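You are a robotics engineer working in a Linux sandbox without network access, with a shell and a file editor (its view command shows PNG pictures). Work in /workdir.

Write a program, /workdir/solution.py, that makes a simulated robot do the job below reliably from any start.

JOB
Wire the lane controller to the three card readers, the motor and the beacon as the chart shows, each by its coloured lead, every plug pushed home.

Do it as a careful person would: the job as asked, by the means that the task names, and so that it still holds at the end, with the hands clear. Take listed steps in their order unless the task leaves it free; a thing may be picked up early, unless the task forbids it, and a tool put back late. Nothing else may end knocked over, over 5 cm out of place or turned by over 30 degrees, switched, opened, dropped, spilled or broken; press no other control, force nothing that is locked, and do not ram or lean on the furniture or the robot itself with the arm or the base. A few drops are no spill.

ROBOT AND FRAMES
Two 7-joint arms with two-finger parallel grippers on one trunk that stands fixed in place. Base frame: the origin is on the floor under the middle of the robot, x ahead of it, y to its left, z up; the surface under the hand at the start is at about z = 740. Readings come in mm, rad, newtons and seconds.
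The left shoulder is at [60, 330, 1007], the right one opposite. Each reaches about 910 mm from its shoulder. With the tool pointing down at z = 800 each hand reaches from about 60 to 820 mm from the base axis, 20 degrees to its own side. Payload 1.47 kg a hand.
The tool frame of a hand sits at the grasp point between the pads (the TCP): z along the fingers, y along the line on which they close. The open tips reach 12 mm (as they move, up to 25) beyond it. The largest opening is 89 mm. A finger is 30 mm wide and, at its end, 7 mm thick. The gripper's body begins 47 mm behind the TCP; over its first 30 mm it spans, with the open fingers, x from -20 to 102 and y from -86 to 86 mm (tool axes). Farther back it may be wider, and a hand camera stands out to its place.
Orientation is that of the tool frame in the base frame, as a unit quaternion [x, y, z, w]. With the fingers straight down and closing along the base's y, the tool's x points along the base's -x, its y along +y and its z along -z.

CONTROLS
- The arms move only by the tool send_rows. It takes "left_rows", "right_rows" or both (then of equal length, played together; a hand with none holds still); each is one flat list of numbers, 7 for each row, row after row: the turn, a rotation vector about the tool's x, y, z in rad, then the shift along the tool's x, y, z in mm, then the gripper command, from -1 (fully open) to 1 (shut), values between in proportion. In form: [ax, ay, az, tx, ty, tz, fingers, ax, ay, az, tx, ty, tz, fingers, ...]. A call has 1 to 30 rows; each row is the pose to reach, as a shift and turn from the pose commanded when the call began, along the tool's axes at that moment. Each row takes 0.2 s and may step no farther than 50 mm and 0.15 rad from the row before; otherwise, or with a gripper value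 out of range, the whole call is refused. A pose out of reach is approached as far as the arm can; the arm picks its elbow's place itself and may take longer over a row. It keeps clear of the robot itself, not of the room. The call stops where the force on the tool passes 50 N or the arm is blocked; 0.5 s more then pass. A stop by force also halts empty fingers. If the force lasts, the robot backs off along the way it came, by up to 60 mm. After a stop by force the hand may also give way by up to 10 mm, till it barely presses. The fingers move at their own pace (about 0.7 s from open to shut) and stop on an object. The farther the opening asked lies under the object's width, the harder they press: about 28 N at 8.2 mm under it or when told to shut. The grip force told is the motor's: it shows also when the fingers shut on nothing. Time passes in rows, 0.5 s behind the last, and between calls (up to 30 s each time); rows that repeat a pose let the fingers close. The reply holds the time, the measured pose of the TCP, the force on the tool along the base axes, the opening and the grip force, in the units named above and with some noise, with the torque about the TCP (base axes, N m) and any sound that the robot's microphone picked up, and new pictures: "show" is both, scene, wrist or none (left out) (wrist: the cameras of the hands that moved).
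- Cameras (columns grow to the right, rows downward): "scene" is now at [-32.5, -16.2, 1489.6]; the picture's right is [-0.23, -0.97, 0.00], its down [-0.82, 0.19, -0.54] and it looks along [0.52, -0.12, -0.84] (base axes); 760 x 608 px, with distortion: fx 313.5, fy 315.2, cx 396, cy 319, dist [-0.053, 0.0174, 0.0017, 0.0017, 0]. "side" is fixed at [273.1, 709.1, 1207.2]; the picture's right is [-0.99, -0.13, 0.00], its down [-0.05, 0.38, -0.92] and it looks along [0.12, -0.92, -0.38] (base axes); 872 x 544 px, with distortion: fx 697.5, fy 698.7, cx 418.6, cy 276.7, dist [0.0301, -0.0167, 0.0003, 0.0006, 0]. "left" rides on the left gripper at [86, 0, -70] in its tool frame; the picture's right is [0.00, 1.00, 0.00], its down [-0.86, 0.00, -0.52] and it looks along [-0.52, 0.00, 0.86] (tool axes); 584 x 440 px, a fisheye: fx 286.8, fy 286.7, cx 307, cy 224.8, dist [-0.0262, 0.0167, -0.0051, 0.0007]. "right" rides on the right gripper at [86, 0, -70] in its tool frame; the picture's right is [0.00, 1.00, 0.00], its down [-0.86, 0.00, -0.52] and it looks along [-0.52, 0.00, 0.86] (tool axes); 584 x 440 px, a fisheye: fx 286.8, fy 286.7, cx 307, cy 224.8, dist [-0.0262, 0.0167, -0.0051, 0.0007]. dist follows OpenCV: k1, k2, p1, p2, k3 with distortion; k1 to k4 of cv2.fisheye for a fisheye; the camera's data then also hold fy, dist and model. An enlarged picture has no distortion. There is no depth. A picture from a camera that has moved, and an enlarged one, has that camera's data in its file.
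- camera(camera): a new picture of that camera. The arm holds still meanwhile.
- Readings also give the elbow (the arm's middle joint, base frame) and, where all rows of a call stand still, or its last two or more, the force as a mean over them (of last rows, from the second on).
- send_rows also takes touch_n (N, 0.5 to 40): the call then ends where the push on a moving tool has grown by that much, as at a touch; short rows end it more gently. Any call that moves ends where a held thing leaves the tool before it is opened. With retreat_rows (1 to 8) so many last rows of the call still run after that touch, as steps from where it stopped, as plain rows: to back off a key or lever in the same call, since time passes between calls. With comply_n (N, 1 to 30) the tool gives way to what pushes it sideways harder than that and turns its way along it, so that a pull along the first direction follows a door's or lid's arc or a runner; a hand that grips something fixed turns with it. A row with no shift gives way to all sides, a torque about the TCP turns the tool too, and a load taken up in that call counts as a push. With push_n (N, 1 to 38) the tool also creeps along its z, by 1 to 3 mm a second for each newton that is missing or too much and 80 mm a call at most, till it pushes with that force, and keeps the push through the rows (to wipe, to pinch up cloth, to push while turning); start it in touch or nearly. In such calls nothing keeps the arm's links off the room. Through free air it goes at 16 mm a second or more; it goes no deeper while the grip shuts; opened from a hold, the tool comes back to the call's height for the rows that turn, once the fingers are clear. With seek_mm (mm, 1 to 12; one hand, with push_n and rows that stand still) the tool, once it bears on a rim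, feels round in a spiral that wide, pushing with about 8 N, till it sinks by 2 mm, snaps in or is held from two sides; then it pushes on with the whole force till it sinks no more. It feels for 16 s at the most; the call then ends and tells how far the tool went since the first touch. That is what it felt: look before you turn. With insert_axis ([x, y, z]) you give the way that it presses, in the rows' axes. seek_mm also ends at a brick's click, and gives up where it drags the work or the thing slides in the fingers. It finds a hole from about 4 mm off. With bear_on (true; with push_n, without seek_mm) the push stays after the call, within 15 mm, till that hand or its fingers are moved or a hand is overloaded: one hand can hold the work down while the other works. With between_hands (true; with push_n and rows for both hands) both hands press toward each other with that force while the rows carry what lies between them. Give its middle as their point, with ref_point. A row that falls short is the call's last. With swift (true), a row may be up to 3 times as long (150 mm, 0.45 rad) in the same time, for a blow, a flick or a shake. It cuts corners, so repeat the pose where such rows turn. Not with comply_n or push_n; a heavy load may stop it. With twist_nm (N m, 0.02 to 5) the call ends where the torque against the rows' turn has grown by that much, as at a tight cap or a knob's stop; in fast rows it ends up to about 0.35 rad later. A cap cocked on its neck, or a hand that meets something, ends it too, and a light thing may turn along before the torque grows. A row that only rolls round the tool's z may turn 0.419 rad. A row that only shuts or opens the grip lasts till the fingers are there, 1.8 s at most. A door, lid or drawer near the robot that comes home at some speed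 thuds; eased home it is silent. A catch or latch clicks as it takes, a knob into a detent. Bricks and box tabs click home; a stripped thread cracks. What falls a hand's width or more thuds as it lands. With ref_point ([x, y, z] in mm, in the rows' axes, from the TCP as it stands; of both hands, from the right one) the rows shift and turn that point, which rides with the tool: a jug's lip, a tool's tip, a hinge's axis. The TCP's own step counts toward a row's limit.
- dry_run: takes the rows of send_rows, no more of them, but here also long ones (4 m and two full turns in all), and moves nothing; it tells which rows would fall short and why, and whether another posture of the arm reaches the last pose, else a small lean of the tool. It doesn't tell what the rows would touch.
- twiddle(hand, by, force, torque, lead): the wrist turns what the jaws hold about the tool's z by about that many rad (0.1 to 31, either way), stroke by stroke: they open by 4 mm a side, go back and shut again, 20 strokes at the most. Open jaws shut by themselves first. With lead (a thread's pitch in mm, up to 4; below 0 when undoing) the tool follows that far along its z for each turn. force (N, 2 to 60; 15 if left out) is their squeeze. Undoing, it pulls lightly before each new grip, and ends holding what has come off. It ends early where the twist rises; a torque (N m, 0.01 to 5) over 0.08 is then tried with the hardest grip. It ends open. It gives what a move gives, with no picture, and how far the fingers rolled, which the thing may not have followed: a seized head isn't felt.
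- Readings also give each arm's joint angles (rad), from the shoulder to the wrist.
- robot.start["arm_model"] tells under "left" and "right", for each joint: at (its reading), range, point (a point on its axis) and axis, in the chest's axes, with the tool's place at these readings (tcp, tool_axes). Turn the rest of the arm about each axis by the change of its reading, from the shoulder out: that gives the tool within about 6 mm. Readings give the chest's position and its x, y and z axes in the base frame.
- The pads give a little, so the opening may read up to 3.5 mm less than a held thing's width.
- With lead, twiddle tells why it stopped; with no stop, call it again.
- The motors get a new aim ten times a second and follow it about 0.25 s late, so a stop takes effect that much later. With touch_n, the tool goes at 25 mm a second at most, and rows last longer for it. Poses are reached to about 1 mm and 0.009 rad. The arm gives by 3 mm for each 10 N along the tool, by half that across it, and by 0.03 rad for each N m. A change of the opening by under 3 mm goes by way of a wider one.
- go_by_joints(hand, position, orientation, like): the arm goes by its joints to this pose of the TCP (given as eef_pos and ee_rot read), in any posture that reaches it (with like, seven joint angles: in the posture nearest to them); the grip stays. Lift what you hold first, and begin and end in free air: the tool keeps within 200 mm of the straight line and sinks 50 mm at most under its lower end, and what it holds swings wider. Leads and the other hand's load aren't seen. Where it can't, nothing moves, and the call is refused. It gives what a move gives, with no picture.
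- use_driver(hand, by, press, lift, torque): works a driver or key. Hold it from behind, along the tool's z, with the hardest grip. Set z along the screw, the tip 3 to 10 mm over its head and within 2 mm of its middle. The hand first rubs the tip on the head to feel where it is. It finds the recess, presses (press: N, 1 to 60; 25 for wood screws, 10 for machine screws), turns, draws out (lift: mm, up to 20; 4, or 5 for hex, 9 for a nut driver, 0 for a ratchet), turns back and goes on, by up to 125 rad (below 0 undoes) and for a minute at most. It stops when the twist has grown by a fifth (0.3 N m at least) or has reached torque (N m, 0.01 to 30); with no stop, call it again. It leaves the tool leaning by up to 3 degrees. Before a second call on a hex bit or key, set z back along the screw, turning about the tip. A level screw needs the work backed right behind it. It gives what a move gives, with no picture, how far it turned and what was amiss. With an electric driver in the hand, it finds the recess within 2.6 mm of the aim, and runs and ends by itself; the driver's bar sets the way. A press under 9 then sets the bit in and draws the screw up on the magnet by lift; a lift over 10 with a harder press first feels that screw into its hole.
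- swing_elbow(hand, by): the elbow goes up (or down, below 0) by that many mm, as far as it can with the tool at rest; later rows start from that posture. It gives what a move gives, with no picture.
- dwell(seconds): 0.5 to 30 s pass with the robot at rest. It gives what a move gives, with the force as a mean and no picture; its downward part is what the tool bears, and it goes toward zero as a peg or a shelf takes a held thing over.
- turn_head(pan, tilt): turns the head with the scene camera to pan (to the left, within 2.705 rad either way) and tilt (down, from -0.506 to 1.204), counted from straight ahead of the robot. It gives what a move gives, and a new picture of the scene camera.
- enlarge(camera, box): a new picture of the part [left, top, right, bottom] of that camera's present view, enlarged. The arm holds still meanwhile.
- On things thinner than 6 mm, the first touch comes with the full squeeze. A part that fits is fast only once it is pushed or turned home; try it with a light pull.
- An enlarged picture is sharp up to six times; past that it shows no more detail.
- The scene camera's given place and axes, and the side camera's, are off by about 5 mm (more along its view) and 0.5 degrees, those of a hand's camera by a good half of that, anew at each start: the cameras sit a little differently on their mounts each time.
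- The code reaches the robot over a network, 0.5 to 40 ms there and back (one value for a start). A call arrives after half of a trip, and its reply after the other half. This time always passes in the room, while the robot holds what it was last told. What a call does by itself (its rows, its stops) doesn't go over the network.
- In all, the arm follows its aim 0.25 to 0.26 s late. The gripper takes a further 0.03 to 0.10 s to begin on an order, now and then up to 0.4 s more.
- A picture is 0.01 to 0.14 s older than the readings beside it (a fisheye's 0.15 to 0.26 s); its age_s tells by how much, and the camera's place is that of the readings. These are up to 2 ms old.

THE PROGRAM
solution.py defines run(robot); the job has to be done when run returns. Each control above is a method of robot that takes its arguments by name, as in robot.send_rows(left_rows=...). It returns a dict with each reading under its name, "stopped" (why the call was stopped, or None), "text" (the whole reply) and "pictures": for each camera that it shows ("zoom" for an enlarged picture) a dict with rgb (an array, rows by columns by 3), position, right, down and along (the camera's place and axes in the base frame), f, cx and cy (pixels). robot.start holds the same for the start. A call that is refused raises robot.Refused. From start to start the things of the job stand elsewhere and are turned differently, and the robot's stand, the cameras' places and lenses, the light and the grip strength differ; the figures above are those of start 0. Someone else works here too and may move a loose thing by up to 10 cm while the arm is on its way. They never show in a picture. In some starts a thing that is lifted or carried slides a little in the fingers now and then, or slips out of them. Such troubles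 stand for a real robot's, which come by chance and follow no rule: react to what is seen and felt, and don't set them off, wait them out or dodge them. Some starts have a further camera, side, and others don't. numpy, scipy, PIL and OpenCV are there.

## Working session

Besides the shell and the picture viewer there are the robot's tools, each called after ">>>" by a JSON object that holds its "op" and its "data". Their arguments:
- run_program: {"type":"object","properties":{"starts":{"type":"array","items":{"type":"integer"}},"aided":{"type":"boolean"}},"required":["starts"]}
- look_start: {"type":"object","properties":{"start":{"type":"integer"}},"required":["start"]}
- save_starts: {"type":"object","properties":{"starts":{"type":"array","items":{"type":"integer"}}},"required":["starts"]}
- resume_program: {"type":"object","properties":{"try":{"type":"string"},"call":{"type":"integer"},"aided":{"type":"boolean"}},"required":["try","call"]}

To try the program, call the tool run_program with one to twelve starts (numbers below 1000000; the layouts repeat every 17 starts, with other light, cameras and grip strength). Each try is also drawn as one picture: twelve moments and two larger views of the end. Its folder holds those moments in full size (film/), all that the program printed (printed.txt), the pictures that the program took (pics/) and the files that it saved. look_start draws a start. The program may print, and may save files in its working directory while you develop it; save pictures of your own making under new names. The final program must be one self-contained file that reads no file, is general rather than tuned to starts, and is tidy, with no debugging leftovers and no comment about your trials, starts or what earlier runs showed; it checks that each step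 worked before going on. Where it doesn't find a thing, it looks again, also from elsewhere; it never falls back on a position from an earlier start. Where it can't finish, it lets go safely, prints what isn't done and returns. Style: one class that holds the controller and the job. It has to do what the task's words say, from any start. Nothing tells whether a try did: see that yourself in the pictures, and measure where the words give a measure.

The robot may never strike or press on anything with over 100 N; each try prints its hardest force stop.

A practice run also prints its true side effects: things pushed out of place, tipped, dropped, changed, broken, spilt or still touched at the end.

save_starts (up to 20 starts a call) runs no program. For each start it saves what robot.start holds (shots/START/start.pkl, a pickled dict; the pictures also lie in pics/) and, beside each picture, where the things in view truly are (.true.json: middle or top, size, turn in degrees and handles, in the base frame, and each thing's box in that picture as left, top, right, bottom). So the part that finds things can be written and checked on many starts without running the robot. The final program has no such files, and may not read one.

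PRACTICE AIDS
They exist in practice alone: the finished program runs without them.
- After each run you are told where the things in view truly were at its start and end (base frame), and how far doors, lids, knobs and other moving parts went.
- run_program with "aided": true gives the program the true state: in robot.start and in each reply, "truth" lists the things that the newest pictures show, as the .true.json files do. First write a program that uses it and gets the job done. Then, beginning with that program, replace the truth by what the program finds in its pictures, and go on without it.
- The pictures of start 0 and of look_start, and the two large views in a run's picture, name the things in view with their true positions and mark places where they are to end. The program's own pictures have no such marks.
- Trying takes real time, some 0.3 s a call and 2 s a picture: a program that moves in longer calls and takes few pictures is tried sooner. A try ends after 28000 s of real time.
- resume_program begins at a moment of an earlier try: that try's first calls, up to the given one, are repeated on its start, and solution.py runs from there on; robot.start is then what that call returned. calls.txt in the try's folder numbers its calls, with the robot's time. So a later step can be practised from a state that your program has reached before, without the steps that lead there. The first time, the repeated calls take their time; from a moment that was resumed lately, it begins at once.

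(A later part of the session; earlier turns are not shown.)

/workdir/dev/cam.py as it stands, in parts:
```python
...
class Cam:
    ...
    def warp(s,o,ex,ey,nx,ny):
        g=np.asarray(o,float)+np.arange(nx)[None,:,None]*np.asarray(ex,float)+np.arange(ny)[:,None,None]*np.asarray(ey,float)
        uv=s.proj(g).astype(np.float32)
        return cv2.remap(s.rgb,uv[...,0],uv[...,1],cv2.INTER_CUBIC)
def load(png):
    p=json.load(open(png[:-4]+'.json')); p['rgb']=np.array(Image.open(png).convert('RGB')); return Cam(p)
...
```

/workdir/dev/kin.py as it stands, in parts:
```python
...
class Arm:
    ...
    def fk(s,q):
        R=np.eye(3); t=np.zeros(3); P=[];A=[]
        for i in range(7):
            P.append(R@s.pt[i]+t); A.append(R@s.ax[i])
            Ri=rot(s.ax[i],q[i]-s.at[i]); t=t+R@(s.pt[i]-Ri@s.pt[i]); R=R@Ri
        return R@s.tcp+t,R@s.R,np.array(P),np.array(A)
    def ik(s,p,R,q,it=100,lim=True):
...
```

View /workdir/runs/002_start0/film.png

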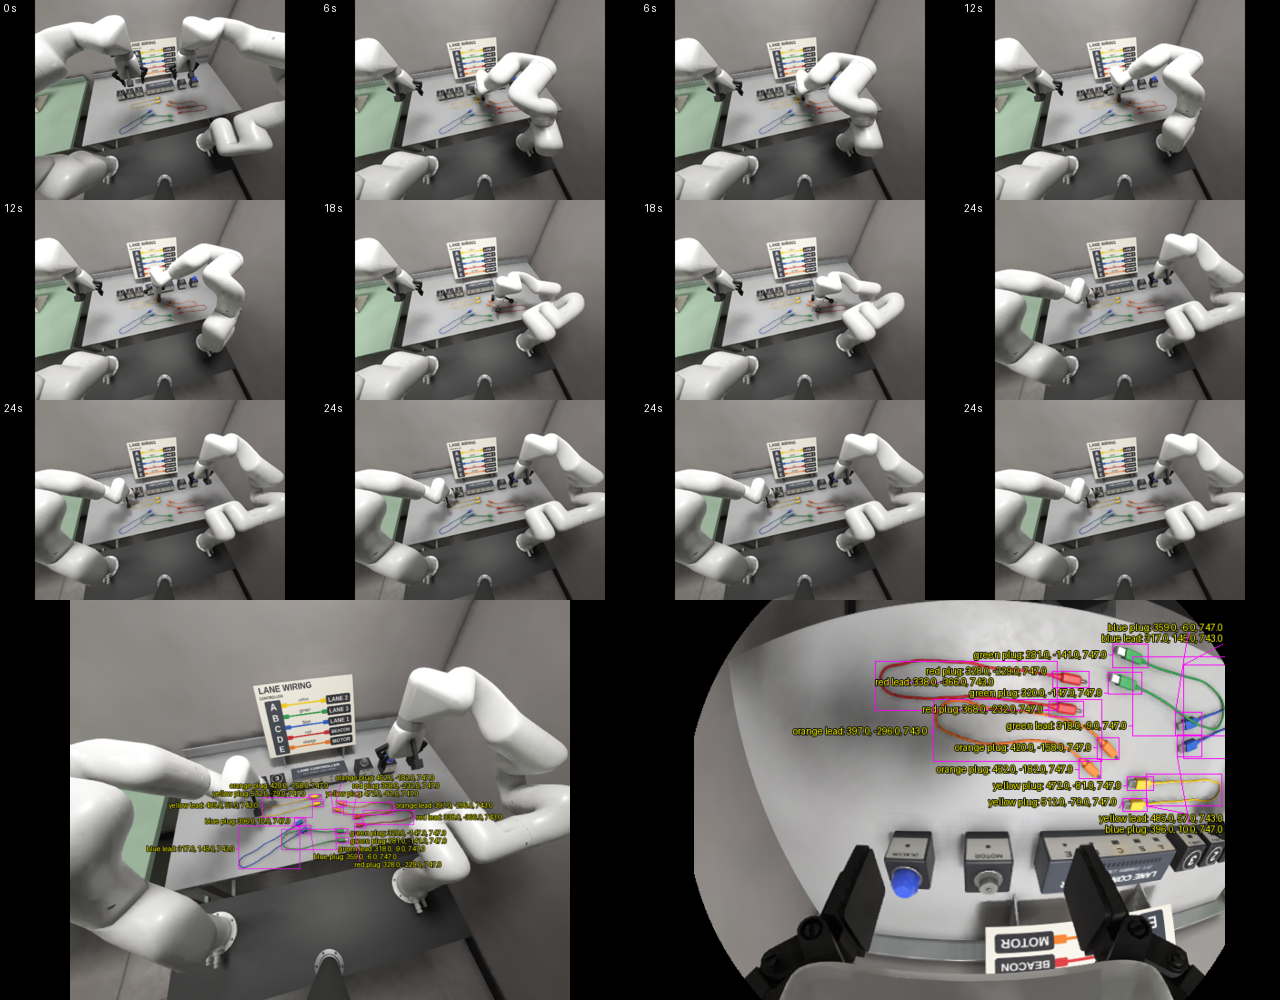

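```bash
cd /workdir; cat >> dev/kin.py <<'EOF'
def att(yaw,lean):
    d=np.array([np.cos(yaw),np.sin(yaw),0]); u=np.array([0,0,1.])
    z=d*np.sin(lean)-u*np.cos(lean); x=d*np.cos(lean)+u*np.sin(lean)
    return np.array([x,np.cross(z,x),z]).T
EOF
cat > dev/k2.py <<'EOF'
import sys; sys.path.insert(0,'dev')
from kin import *
np.set_printoptions(precision=2,suppress=True,linewidth=200)
st=pickle.load(open('shots/0/start.pkl','rb'))
a=Arm(st,'left')
def sv(q):
    t,Rt,P,A=a.fk(q); J=np.vstack([np.cross(A,t-P).T/300,A.T]); return np.linalg.svd(J)[1][-1]
for lean in (0,20,30):
  print('lean',lean)
  for x in (500,550,700):
    for y in (430,330,180,50,-80,-200):
        p=np.array([x,y,790.]); b=np.arctan2(y-330,x-60)
        q,ok=a.ik(p,att(0,np.radians(lean)),[-b,0.3,0,1.9,0,0.8,0])
        print(x,y,ok,q,round(sv(q),3))
EOF
python3 dev/k2.py
```

```text
lean 0
500 430 True [-0.25  0.24  0.03  2.31 -0.01  0.59 -0.21] 0.376
500 330 True [ 0.    0.21  0.    2.36 -0.    0.57  0.  ] 0.366
500 180 True [ 0.37  0.28 -0.04  2.26  0.02  0.6   0.31] 0.389
500 50 True [ 0.64  0.43 -0.07  2.03  0.05  0.69  0.53] 0.41
500 -80 True [ 0.84  0.65 -0.1   1.65  0.08  0.84  0.7 ] 0.345
500 -200 True [ 0.95  0.99 -0.13  1.06  0.12  1.1   0.83] 0.205
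550 430 True [-0.22  0.37  0.02  2.12 -0.01  0.65 -0.19] 0.423
550 330 True [ 0.    0.34  0.    2.16 -0.    0.64  0.  ] 0.415
550 180 True [ 0.33  0.4  -0.03  2.07  0.02  0.67  0.28] 0.416
550 50 True [ 0.58  0.54 -0.07  1.84  0.05  0.76  0.49] 0.38
550 -80 True [ 0.77  0.78 -0.1   1.44  0.08  0.93  0.65] 0.3
550 -200 True [ 0.86  1.26 -0.11  0.56  0.11  1.32  0.8 ] 0.052
700 430 True [-0.17  0.81  0.02  1.38 -0.02  0.95 -0.14] 0.287
700 330 True [ 0.    0.78  0.    1.43 -0.    0.93  0.  ] 0.299
700 180 True [ 0.25  0.84 -0.03  1.32  0.03  0.98  0.22] 0.271
700 50 True [ 0.44  1.04 -0.06  0.96  0.05  1.14  0.39] 0.177
700 -80 False [ 0.57  1.4   0.    0.31 -0.    1.43  0.57] 0.029
700 -200 False [ 0.69  1.42  0.01  0.29 -0.01  1.43  0.69] 0.038
lean 20
500 430 True [-0.43  0.17  0.25  2.58  0.43  0.06 -0.62] 0.109
500 330 True [ 0.    0.14 -0.    2.65 -0.    0.01  0.  ] 0.086
500 180 True [ 0.58  0.21 -0.28  2.52 -0.49  0.1   0.8 ] 0.135
500 50 True [ 0.89  0.35 -0.3   2.29 -0.4   0.25  0.99] 0.229
500 -80 True [ 1.07  0.57 -0.29  1.93 -0.24  0.44  1.05] 0.341
500 -200 True [ 1.15  0.84 -0.28  1.44 -0.13  0.69  1.07] 0.307
550 430 True [-0.36  0.28  0.17  2.42  0.23  0.1  -0.43] 0.166
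550 330 True [ 0.    0.25 -0.    2.47 -0.    0.07  0.  ] 0.148
550 180 True [ 0.51  0.31 -0.22  2.36 -0.28  0.14  0.59] 0.187
550 50 True [ 0.79  0.45 -0.26  2.13 -0.27  0.29  0.83] 0.273
550 -80 True [ 0.97  0.66 -0.26  1.77 -0.18  0.49  0.94] 0.356
550 -200 True [ 1.06  0.95 -0.26  1.23 -0.1   0.76  0.99] 0.26
700 430 True [-0.23  0.64  0.07  1.82  0.06  0.34 -0.23] 0.349
700 330 True [ 0.    0.61 -0.    1.86 -0.    0.32  0.  ] 0.337
700 180 True [ 0.33  0.66 -0.1   1.77 -0.08  0.38  0.33] 0.36
700 50 True [ 0.56  0.8  -0.15  1.52 -0.1   0.52  0.55] 0.334
700 -80 True [ 0.72  1.07 -0.19  1.02 -0.07  0.78  0.69] 0.205
700 -200 False [ 0.76  1.55 -0.23  0.12  0.    1.21  0.79] 0.1
lean 30
500 430 True [-1.14  0.33  0.98  2.67  0.56 -0.28 -0.84] 0.169
500 330 True [ 0.01  0.19 -0.01  2.75 -0.   -0.32  0.  ] 0.123
500 180 True [ 1.29  0.42 -1.08  2.53 -1.04 -0.23  1.43] 0.12
500 50 True [ 1.23  0.41 -0.68  2.34 -0.8   0.07  1.44] 0.164
500 -80 True [ 1.28  0.59 -0.5   2.01 -0.47  0.29  1.33] 0.284
500 -200 True [ 1.29  0.84 -0.42  1.55 -0.27  0.54  1.26] 0.325
550 430 True [-0.75  0.35  0.58  2.53  0.31 -0.2  -0.58] 0.159
550 330 True [ 0.    0.28 -0.    2.58 -0.   -0.25  0.  ] 0.135
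550 180 True [ 0.94  0.4  -0.68  2.45 -0.51 -0.15  0.88] 0.165
550 50 True [ 1.08  0.5  -0.57  2.22 -0.54  0.07  1.16] 0.208
550 -80 True [ 1.16  0.67 -0.45  1.87 -0.37  0.31  1.18] 0.309
550 -200 True [ 1.19  0.93 -0.39  1.38 -0.22  0.58  1.16] 0.298
700 430 True [-0.31  0.62  0.16  1.96  0.11  0.05 -0.31] 0.259
700 330 True [ 0.    0.6  -0.    2.   -0.    0.02  0.  ] 0.247
700 180 True [ 0.44  0.65 -0.22  1.91 -0.15  0.09  0.44] 0.273
700 50 True [ 0.69  0.78 -0.29  1.68 -0.19  0.25  0.7 ] 0.326
700 -80 True [ 0.82  1.   -0.3   1.25 -0.16  0.51  0.83] 0.278
700 -200 False [ 0.81  1.55 -0.38  0.21  0.    1.03  0.87] 0.072
```

```bash
cd /workdir; cat > dev/base.py <<'EOF'
import numpy as np, cv2
from scipy.spatial.transform import Rotation as Rot
np.set_printoptions(precision=2,suppress=True,linewidth=200)
def down(yaw=0.0,pitch=0.0):
    return (Rot.from_euler('z',yaw)*Rot.from_euler('y',-pitch)*Rot.from_quat([0,1,0,0])).as_matrix()
def att(yaw,lean):
    yaw,lean=np.radians([yaw,lean])
    d=np.array([np.cos(yaw),np.sin(yaw),0]); u=np.array([0,0,1.])
    z=d*np.sin(lean)-u*np.cos(lean); x=d*np.cos(lean)+u*np.sin(lean)
    return np.array([x,np.cross(z,x),z]).T
def gcmd(w): return float(np.clip(1-2*w/88.7,-1,1))
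class B:
    def __init__(s,robot):
        s.r=robot; s.last=robot.start; s.grip={h:(-1 if s.last[h+'_finger_force']<5 else 1) for h in ('left','right')}
    def pose(s,h):
        return np.array(s.last[h+'_eef_pos'],float),Rot.from_quat(s.last[h+'_ee_rot']).as_matrix()
    def move(s,h,p=None,R=None,g=None,step=30,rstep=0.12,hold=2,verbose=False,**kw):
        if g is not None: s.grip[h]=g
        while True:
            p0,R0=s.pose(h)
            p=p0 if p is None else np.array(p,float); R=R0 if R is None else R
            t=R0.T@(p-p0); a=Rot.from_matrix(R0.T@R).as_rotvec()
            n=max(1,int(np.ceil(max(np.linalg.norm(t)/step,np.linalg.norm(a)/rstep))))
            rows=[[*(a*k/n),*(t*k/n),s.grip[h]] for k in range(1,n+1)]
            rows+= [rows[-1]]*hold
            s.last=s.r.send_rows(**{h+'_rows':[float(x) for r in rows[:30] for x in r]},**kw)
            if verbose or s.last['stopped']: s.say()
            if n<=30 or s.last['stopped']: break
        return s.last
    def say(s):
        print('\n'.join('      '+l for l in s.last['text'].split('\n') if not l.startswith(('left_','right_','chest','head','time'))))
    def joints(s,h,p,R,like):
        s.last=s.r.go_by_joints(hand=h,position=[float(x) for x in p],orientation=Rot.from_matrix(R).as_quat().tolist(),like=like)
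    def rep(s,h,tag=''):
        l=s.last; p,R=s.pose(h)
        yaw=np.degrees(np.arctan2(-R[0,1],R[1,1])); 
        print(tag,'t',l['time'],h,l[h+'_eef_pos'],'yaw %.2f lean %.2f roll %.2f'%(yaw,np.degrees(np.arcsin(R[2,0])),np.degrees(np.arcsin(R[2,1]))),'F',l[h+'_force'],'M',l[h+'_moment'],'w',l[h+'_width'],l[h+'_finger_force'],l[h+'_joint angles'],l['stopped'])
EOF
cat dev/base.py > solution.py; cat >> solution.py <<'EOF'
def run(robot):
    b=B(robot)
    b.joints('right',[400,-380,1000],att(0,30),[0,0,0,2.3,0,0.3,0]); b.rep('right'); b.say()
    b.joints('left',[400,200,1000],att(0,30),[0.3,0,0,2.3,0,0.3,0.3]); b.rep('left'); b.say()
    for h,ys in (('left',(180,-70)),('right',(-160,-390))):
        for y in ys:
            b.move(h,[430,y,860],att(0,50)); b.rep(h); robot.camera(camera=h); robot.enlarge(camera=h,box=[157,0,457,300])
            b.move(h,[480,y,830],att(0,50)); b.rep(h); robot.camera(camera=h); robot.enlarge(camera=h,box=[157,0,457,300])
            b.move(h,[450,y,950],att(0,30)); b.rep(h); robot.camera(camera=h); robot.enlarge(camera=h,box=[157,0,457,300])
        b.move(h,[400,330 if h=='left' else -380,1000],att(0,30))
    h='left'
    d=np.array([np.cos(np.radians(-87)),np.sin(np.radians(-87)),0]); R=att(-87,30)
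    c=np.array([472,-81,747.])
    b.move(h,c-R[:,2]*100,R,g=gcmd(34)); b.rep(h); robot.camera(camera=h)
    b.move(h,c-R[:,2]*50,R); b.rep(h); robot.camera(camera=h); robot.enlarge(camera=h,box=[247,165,367,285])
    robot.camera(camera='side')
    b.move(h,c-R[:,2]*10,R,step=3,touch_n=3); b.rep(h); robot.camera(camera=h)
    robot.enlarge(camera='side',box=[250,250,400,400])
EOF
```

```text
(no output)
```

>>> {"op": "run_program", "data": {"starts": [0]}}

```text
start 0: the program ran to its end; ended at 47 s after 49 calls; force stops 0; side effects: none; picture: runs/003_start0/film.png
truly, at the start (base frame, mm): yellow lead middle [485.0, 57.0, 743.0]; yellow plug middle [472.0, -81.0, 747.0], turned -177.0 degrees; yellow plug middle [512.0, -79.0, 747.0], turned -177.0 degrees; green lead middle [318.0, -9.0, 747.0]; green plug middle [281.0, -141.0, 747.0], turned 172.0 degrees; green plug middle [320.0, -147.0, 747.0], turned 172.0 degrees; blue lead middle [317.0, 145.0, 743.0]; blue plug middle [359.0, -6.0, 747.0], turned -157.0 degrees; blue plug middle [396.0, 10.0, 747.0], turned -157.0 degrees; red lead middle [338.0, -366.0, 743.0]; red plug middle [328.0, -229.0, 747.0], turned -4.0 degrees; red plug middle [368.0, -232.0, 747.0], turned -4.0 degrees; orange lead middle [397.0, -296.0, 743.0]; orange plug middle [420.0, -158.0, 747.0], turned -37.0 degrees; orange plug middle [452.0, -182.0, 747.0], turned -37.0 degrees
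truly, at the end (base frame, mm): yellow lead middle [485.0, 57.0, 743.0]; yellow plug middle [472.0, -81.0, 747.0], turned -177.0 degrees; yellow plug middle [512.0, -79.0, 747.0], turned -177.0 degrees; green lead middle [318.0, -9.0, 747.0]; green plug middle [281.0, -141.0, 747.0], turned 172.0 degrees; green plug middle [320.0, -147.0, 747.0], turned 172.0 degrees; blue lead middle [317.0, 145.0, 743.0]; blue plug middle [359.0, -6.0, 747.0], turned -157.0 degrees; blue plug middle [396.0, 10.0, 747.0], turned -157.0 degrees; red lead middle [338.0, -366.0, 743.0]; red plug middle [328.0, -229.0, 747.0], turned -4.0 degrees; red plug middle [368.0, -232.0, 747.0], turned -4.0 degrees; orange lead middle [397.0, -296.0, 743.0]; orange plug middle [420.0, -158.0, 747.0], turned -37.0 degrees; orange plug middle [452.0, -182.0, 747.0], turned -37.0 degrees
9.5, 859.0] yaw -179.69 lean 49.90 roll 0.14 F [-0.4, 0.2, 0.9] M [0.0, 0.01, 0.01] w 88.7 0.0 [0.92, 0.269, 0.103, 2.213, -1.466, 0.738, 2.225] None
 t 17.8 left [480.1, -70.9, 830.8] yaw 179.89 lean 49.90 roll -0.30 F [-0.1, 0.9, -0.2] M [0.0, -0.02, -0.02] w 88.7 0.0 [0.867, 0.408, 0.056, 2.094, -1.564, 0.672, 2.241] None
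 t 19.8 left [448.3, -69.5, 947.8] yaw 179.89 lean 30.13 roll -0.03 F [1.1, -0.3, 0.3] M [-0.02, 0.0, -0.02] w 88.7 0.0 [0.717, 0.126, 0.204, 2.072, -0.684, 0.728, 1.384] None
 t 27.5 right [428.7, -158.1, 860.6] yaw -179.79 lean 50.16 roll 0.35 F [-0.1, 0.4, -0.2] M [0.0, 0.01, -0.03] w 88.7 0.0 [0.777, -0.209, -0.257, 2.758, -2.039, 0.49, 2.398] None
 t 28.9 right [479.1, -160.4, 829.8] yaw 179.74 lean 49.80 roll -0.25 F [0.7, -0.1, -0.1] M [0.0, 0.0, 0.01] w 88.7 0.0 [0.759, 0.047, -0.309, 2.574, -2.267, 0.436, 2.635] None
 t 30.9 right [451.3, -160.7, 950.2] yaw -179.73 lean 30.27 roll 0.31 F [-1.0, 0.3, 0.0] M [-0.02, -0.03, 0.0] w 88.7 0.1 [0.848, -0.41, -0.384, 2.623, -0.787, 0.545, 1.065] None
 t 33.8 right [430.0, -389.8, 857.8] yaw 179.83 lean 49.69 roll -0.46 F [0.5, -0.1, 0.4] M [-0.01, 0.03, 0.03] w 88.7 0.0 [0.789, -0.623, -1.304, 2.787, -2.765, 0.229, 2.051] None
 t 35.2 right [480.8, -390.1, 830.5] yaw 179.90 lean 50.05 roll 0.21 F [0.0, 0.1, -0.1] M [-0.01, 0.02, 0.02] w 88.7 0.0 [1.239, -0.6, -1.641, 2.642, -2.826, 0.349, 2.135] None
 t 37.4 right [449.7, -389.3, 951.1] yaw 179.94 lean 30.16 roll 0.22 F [0.5, 0.3, 0.4] M [0.02, -0.04, 0.0] w 88.7 0.1 [-0.353, -0.169, 0.061, 2.272, -2.845, -0.548, 2.635] None
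 t 42.8 left [470.7, -33.6, 836.6] yaw 92.98 lean 30.00 roll 0.13 F [-0.3, -0.2, -0.3] M [0.01, 0.0, -0.01] w 34.0 0.1 [2.677, -0.651, -2.046, 2.215, -0.353, 0.332, -0.747] None
 t 44.1 left [470.4, -56.0, 790.7] yaw 92.96 lean 30.07 roll 0.21 F [0.2, -0.1, 0.7] M [-0.02, 0.0, 0.02] w 34.0 0.0 [2.873, -0.731, -2.229, 2.162, -0.421, 0.232, -0.695] None
      left joints allow a turn about the tool's z of: [2.967, -4.014]
      stopped in row 10 (left hand): the force on the tool changed by as much as was asked; the commanded pose now lies on the row's line, as far along as the tool got
 t 46.9 left [472.7, -67.8, 769.0] yaw 92.98 lean 30.00 roll 0.13 F [-0.7, -0.1, 0.4] M [0.01, -0.01, 0.03] w 34.0 0.1 [2.964, -0.782, -2.307, 2.119, -0.449, 0.195, -0.674] stopped in row 10 (left hand): the force on the tool changed by as much as was asked; the commanded pose now lies on the row's line, as far along as the tool got
```

```bash
cd /workdir; head -20 runs/003_start0/printed.txt | cut -c1-220; cat > dev/sheet.py <<'EOF'
import sys,glob
from PIL import Image, ImageDraw
def sheet(fs,out='v/t.png',cols=4,w=500):
    rows=(len(fs)+cols-1)//cols
    W=Image.new('RGB',(cols*w,rows*w))
    for k,f in enumerate(fs):
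        im=Image.open(f).convert('RGB'); s=w/max(im.size); im=im.resize((int(im.size[0]*s),int(im.size[1]*s)),Image.LANCZOS)
        ImageDraw.Draw(im).text((3,3),f.split('/')[-1],fill=(255,0,255))
        W.paste(im,((k%cols)*w,(k//cols)*w))
    W.save(out)
if __name__=='__main__':
    import os
    sheet(sys.argv[3:],cols=int(sys.argv[1]),w=int(sys.argv[2]),out=os.environ.get('OUT','v/t.png'))
EOF
ls runs/003_start0/pics/*.png | tr '\n' ' ' | sed 's#runs/003_start0/pics/##g'; python3 dev/sheet.py 6 330 $(ls runs/003_start0/pics/*.png | grep -v 000_ )
```

```text
 t 3.3 right [399.9, -379.9, 999.9] yaw 179.81 lean 29.91 roll -0.17 F [0.8, -0.7, -0.2] M [0.03, 0.02, 0.01] w 88.7 0.0 [-0.237, -0.869, 0.051, 2.829, 0.216, 0.679, -0.326] None

 t 7.6 left [399.7, 200.2, 1000.4] yaw 179.86 lean 30.13 roll 0.08 F [0.1, 0.0, 0.8] M [0.01, 0.01, 0.0] w 88.7 0.0 [0.485, -0.74, -0.026, 2.745, -0.382, 0.693, 0.702] None

 t 10.1 left [432.0, 181.5, 860.2] yaw -180.00 lean 49.69 roll 0.00 F [-0.1, 0.1, 1.0] M [0.0, 0.01, 0.0] w 88.7 0.1 [0.651, -0.229, -0.223, 2.772, -2.131, 0.429, 2.428] None
 t 11.5 left [479.3, 179.6, 830.3] yaw -179.90 lean 50.16 roll 0.05 F [0.5, 0.1, -0.8] M [-0.02, -0.02, 0.01] w 88.7 0.0 [0.661, 0.023, -0.262, 2.599, -2.354, 0.429, 2.672] None
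 t 13.5 left [449.1, 179.5, 949.5] yaw 179.89 lean 30.13 roll -0.03 F [-0.3, -0.3, 0.0] M [-0.01, -0.01, 0.0] w 88.7 0.1 [0.766, -0.445, -0.353, 2.662, -0.754, 0.525, 1.0] None
 t 16.3 left [429.7, -69.5, 859.0] yaw -179.69 lean 49.90 roll 0.14 F [-0.4, 0.2, 0.9] M [0.0, 0.01, 0.01] w 88.7 0.0 [0.92, 0.269, 0.103, 2.213, -1.466, 0.738, 2.225] None
 t 17.8 left [480.1, -70.9, 830.8] yaw 179.89 lean 49.90 roll -0.30 F [-0.1, 0.9, -0.2] M [0.0, -0.02, -0.02] w 88.7 0.0 [0.867, 0.408, 0.056, 2.094, -1.564, 0.672, 2.241] None
 t 19.8 left [448.3, -69.5, 947.8] yaw 179.89 lean 30.13 roll -0.03 F [1.1, -0.3, 0.3] M [-0.02, 0.0, -0.02] w 88.7 0.0 [0.717, 0.126, 0.204, 2.072, -0.684, 0.728, 1.384] None
 t 27.5 right [428.7, -158.1, 860.6] yaw -179.79 lean 50.16 roll 0.35 F [-0.1, 0.4, -0.2] M [0.0, 0.01, -0.03] w 88.7 0.0 [0.777, -0.209, -0.257, 2.758, -2.039, 0.49, 2.398] None
 t 28.9 right [479.1, -160.4, 829.8] yaw 179.74 lean 49.80 roll -0.25 F [0.7, -0.1, -0.1] M [0.0, 0.0, 0.01] w 88.7 0.0 [0.759, 0.047, -0.309, 2.574, -2.267, 0.436, 2.635] None
 t 30.9 right [451.3, -160.7, 950.2] yaw -179.73 lean 30.27 roll 0.31 F [-1.0, 0.3, 0.0] M [-0.02, -0.03, 0.0] w 88.7 0.1 [0.848, -0.41, -0.384, 2.623, -0.787, 0.545, 1.065] None
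 t 33.8 right [430.0, -389.8, 857.8] yaw 179.83 lean 49.69 roll -0.46 F [0.5, -0.1, 0.4] M [-0.01, 0.03, 0.03] w 88.7 0.0 [0.789, -0.623, -1.304, 2.787, -2.765, 0.229, 2.051] None
 t 35.2 right [480.8, -390.1, 830.5] yaw 179.90 lean 50.05 roll 0.21 F [0.0, 0.1, -0.1] M [-0.01, 0.02, 0.02] w 88.7 0.0 [1.239, -0.6, -1.641, 2.642, -2.826, 0.349, 2.135] None
 t 37.4 right [449.7, -389.3, 951.1] yaw 179.94 lean 30.16 roll 0.22 F [0.5, 0.3, 0.4] M [0.02, -0.04, 0.0] w 88.7 0.1 [-0.353, -0.169, 0.061, 2.272, -2.845, -0.548, 2.635] None
 t 42.8 left [470.7, -33.6, 836.6] yaw 92.98 lean 30.00 roll 0.13 F [-0.3, -0.2, -0.3] M [0.01, 0.0, -0.01] w 34.0 0.1 [2.677, -0.651, -2.046, 2.215, -0.353, 0.332, -0.747] None
 t 44.1 left [470.4, -56.0, 790.7] yaw 92.96 lean 30.07 roll 0.21 F [0.2, -0.1, 0.7] M [-0.02, 0.0, 0.02] w 34.0 0.0 [2.873, -0.731, -2.229, 2.162, -0.421, 0.232, -0.695] None
      left joints allow a turn about the tool's z of: [2.967, -4.014]
      stopped in row 10 (left hand): the force on the tool changed by as much as was asked; the commanded pose now lies on the row's line, as far along as the tool got
000_left.png 000_right.png 000_scene.png 000_side.png 005_left.png 006_zoom.png 008_left.png 009_zoom.png 012_left.png 013_zoom.png 015_left.png 016_zoom.png 018_left.png 019_zoom.png 022_left.png 023_zoom.png 027_right.png 028_zoom.png 030_right.png 031_zoom.png 033_right.png 034_zoom.png 037_right.png 038_zoom.png 040_right.png 041_zoom.png 043_right.png 044_zoom.png 048_left.png 051_left.png 052_zoom.png 053_side.png 055_left.png 056_zoom.png 
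```

View /workdir/v/t.png

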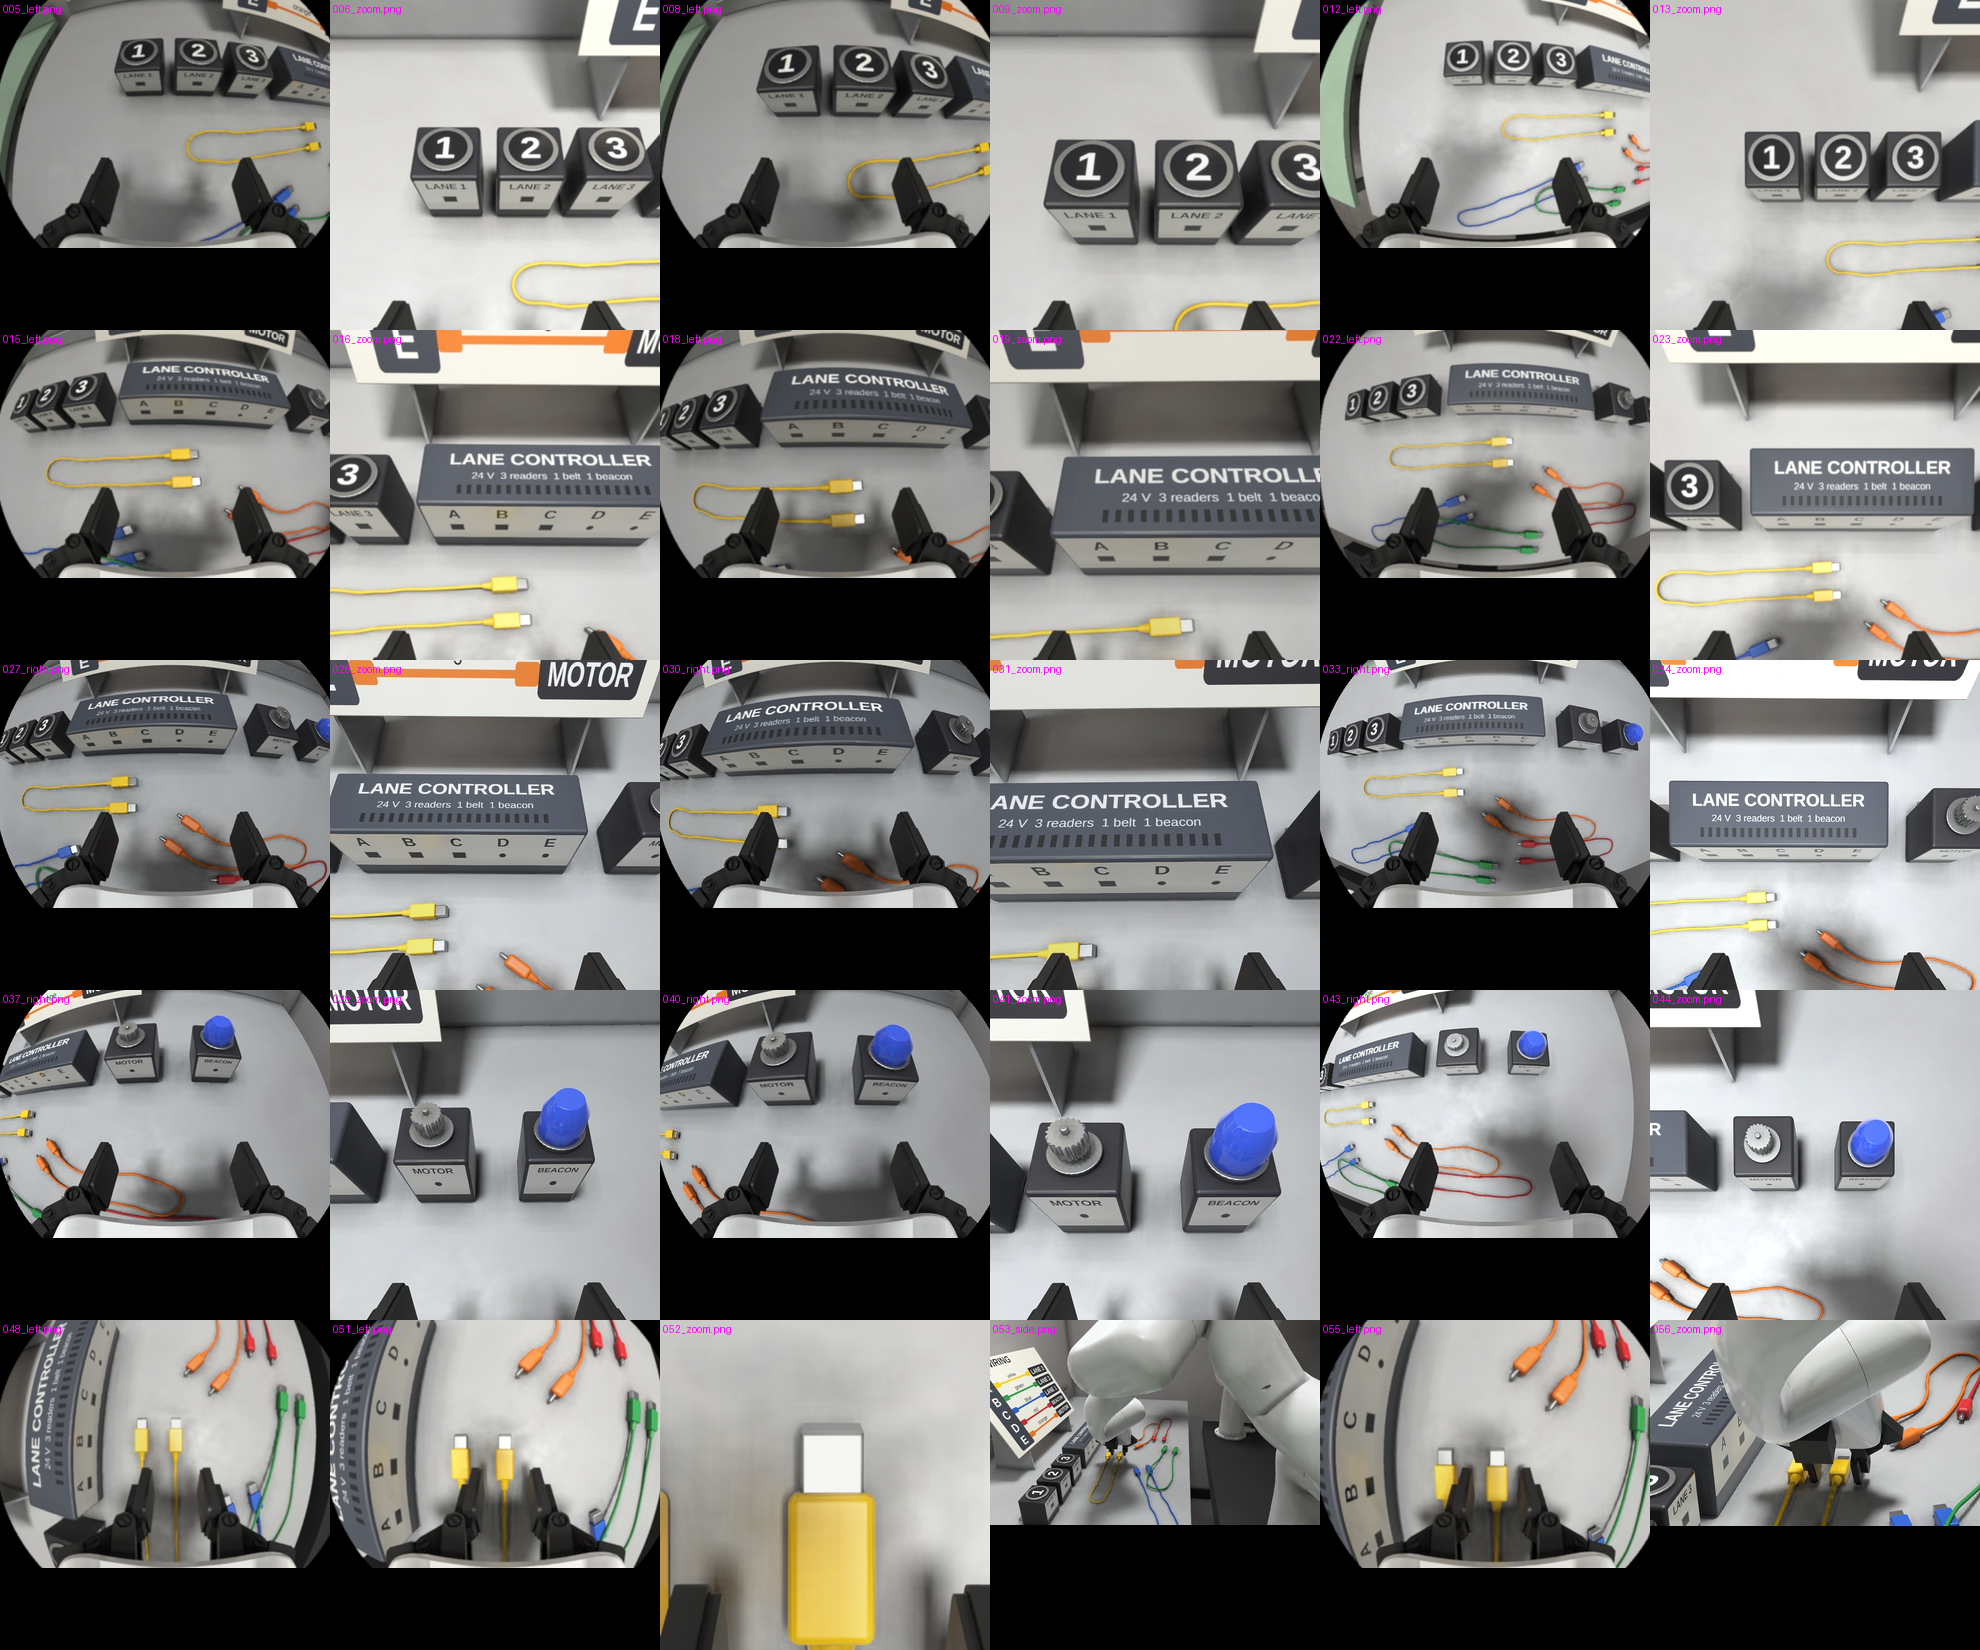

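```bash
cd /workdir; python3 -c "
import sys; sys.path.insert(0,'dev')
from cam import *
ims=[]
for n in ('006','009','016','019','028','031','038','041'):
    c=load(f'runs/003_start0/pics/{n}_zoom.png')
    im=c.warp([570,290,860],[0,-.4,0],[0,0,-.4],1950,320).copy()
    for z in range(740,860,20): cv2.line(im,(0,int((860-z)/.4)),(1950,int((860-z)/.4)),(255,0,255),1); cv2.putText(im,str(z),(0,int((860-z)/.4)),0,.4,(255,255,0))
    for y in range(-450,300,50): cv2.line(im,(int((290-y)/.4),0),(int((290-y)/.4),320),(255,0,255),1); cv2.putText(im,str(y),(int((290-y)/.4),315),0,.4,(255,255,0))
    ims.append(im[60:])
Image.fromarray(np.vstack(ims)).save('v/t.png')
"; cat runs/003_start0/pics/006_zoom.json
```

```text
{"position": [434.9, 180.9, 970.7], "right": [0.0008, -1.0, 0.0003], "down": [-0.9479, -0.0009, -0.3185], "along": [0.3185, -0.0, -0.9479], "f": 372.2, "cx": 291.8, "cy": 455.0, "age_s": 0.181}
```

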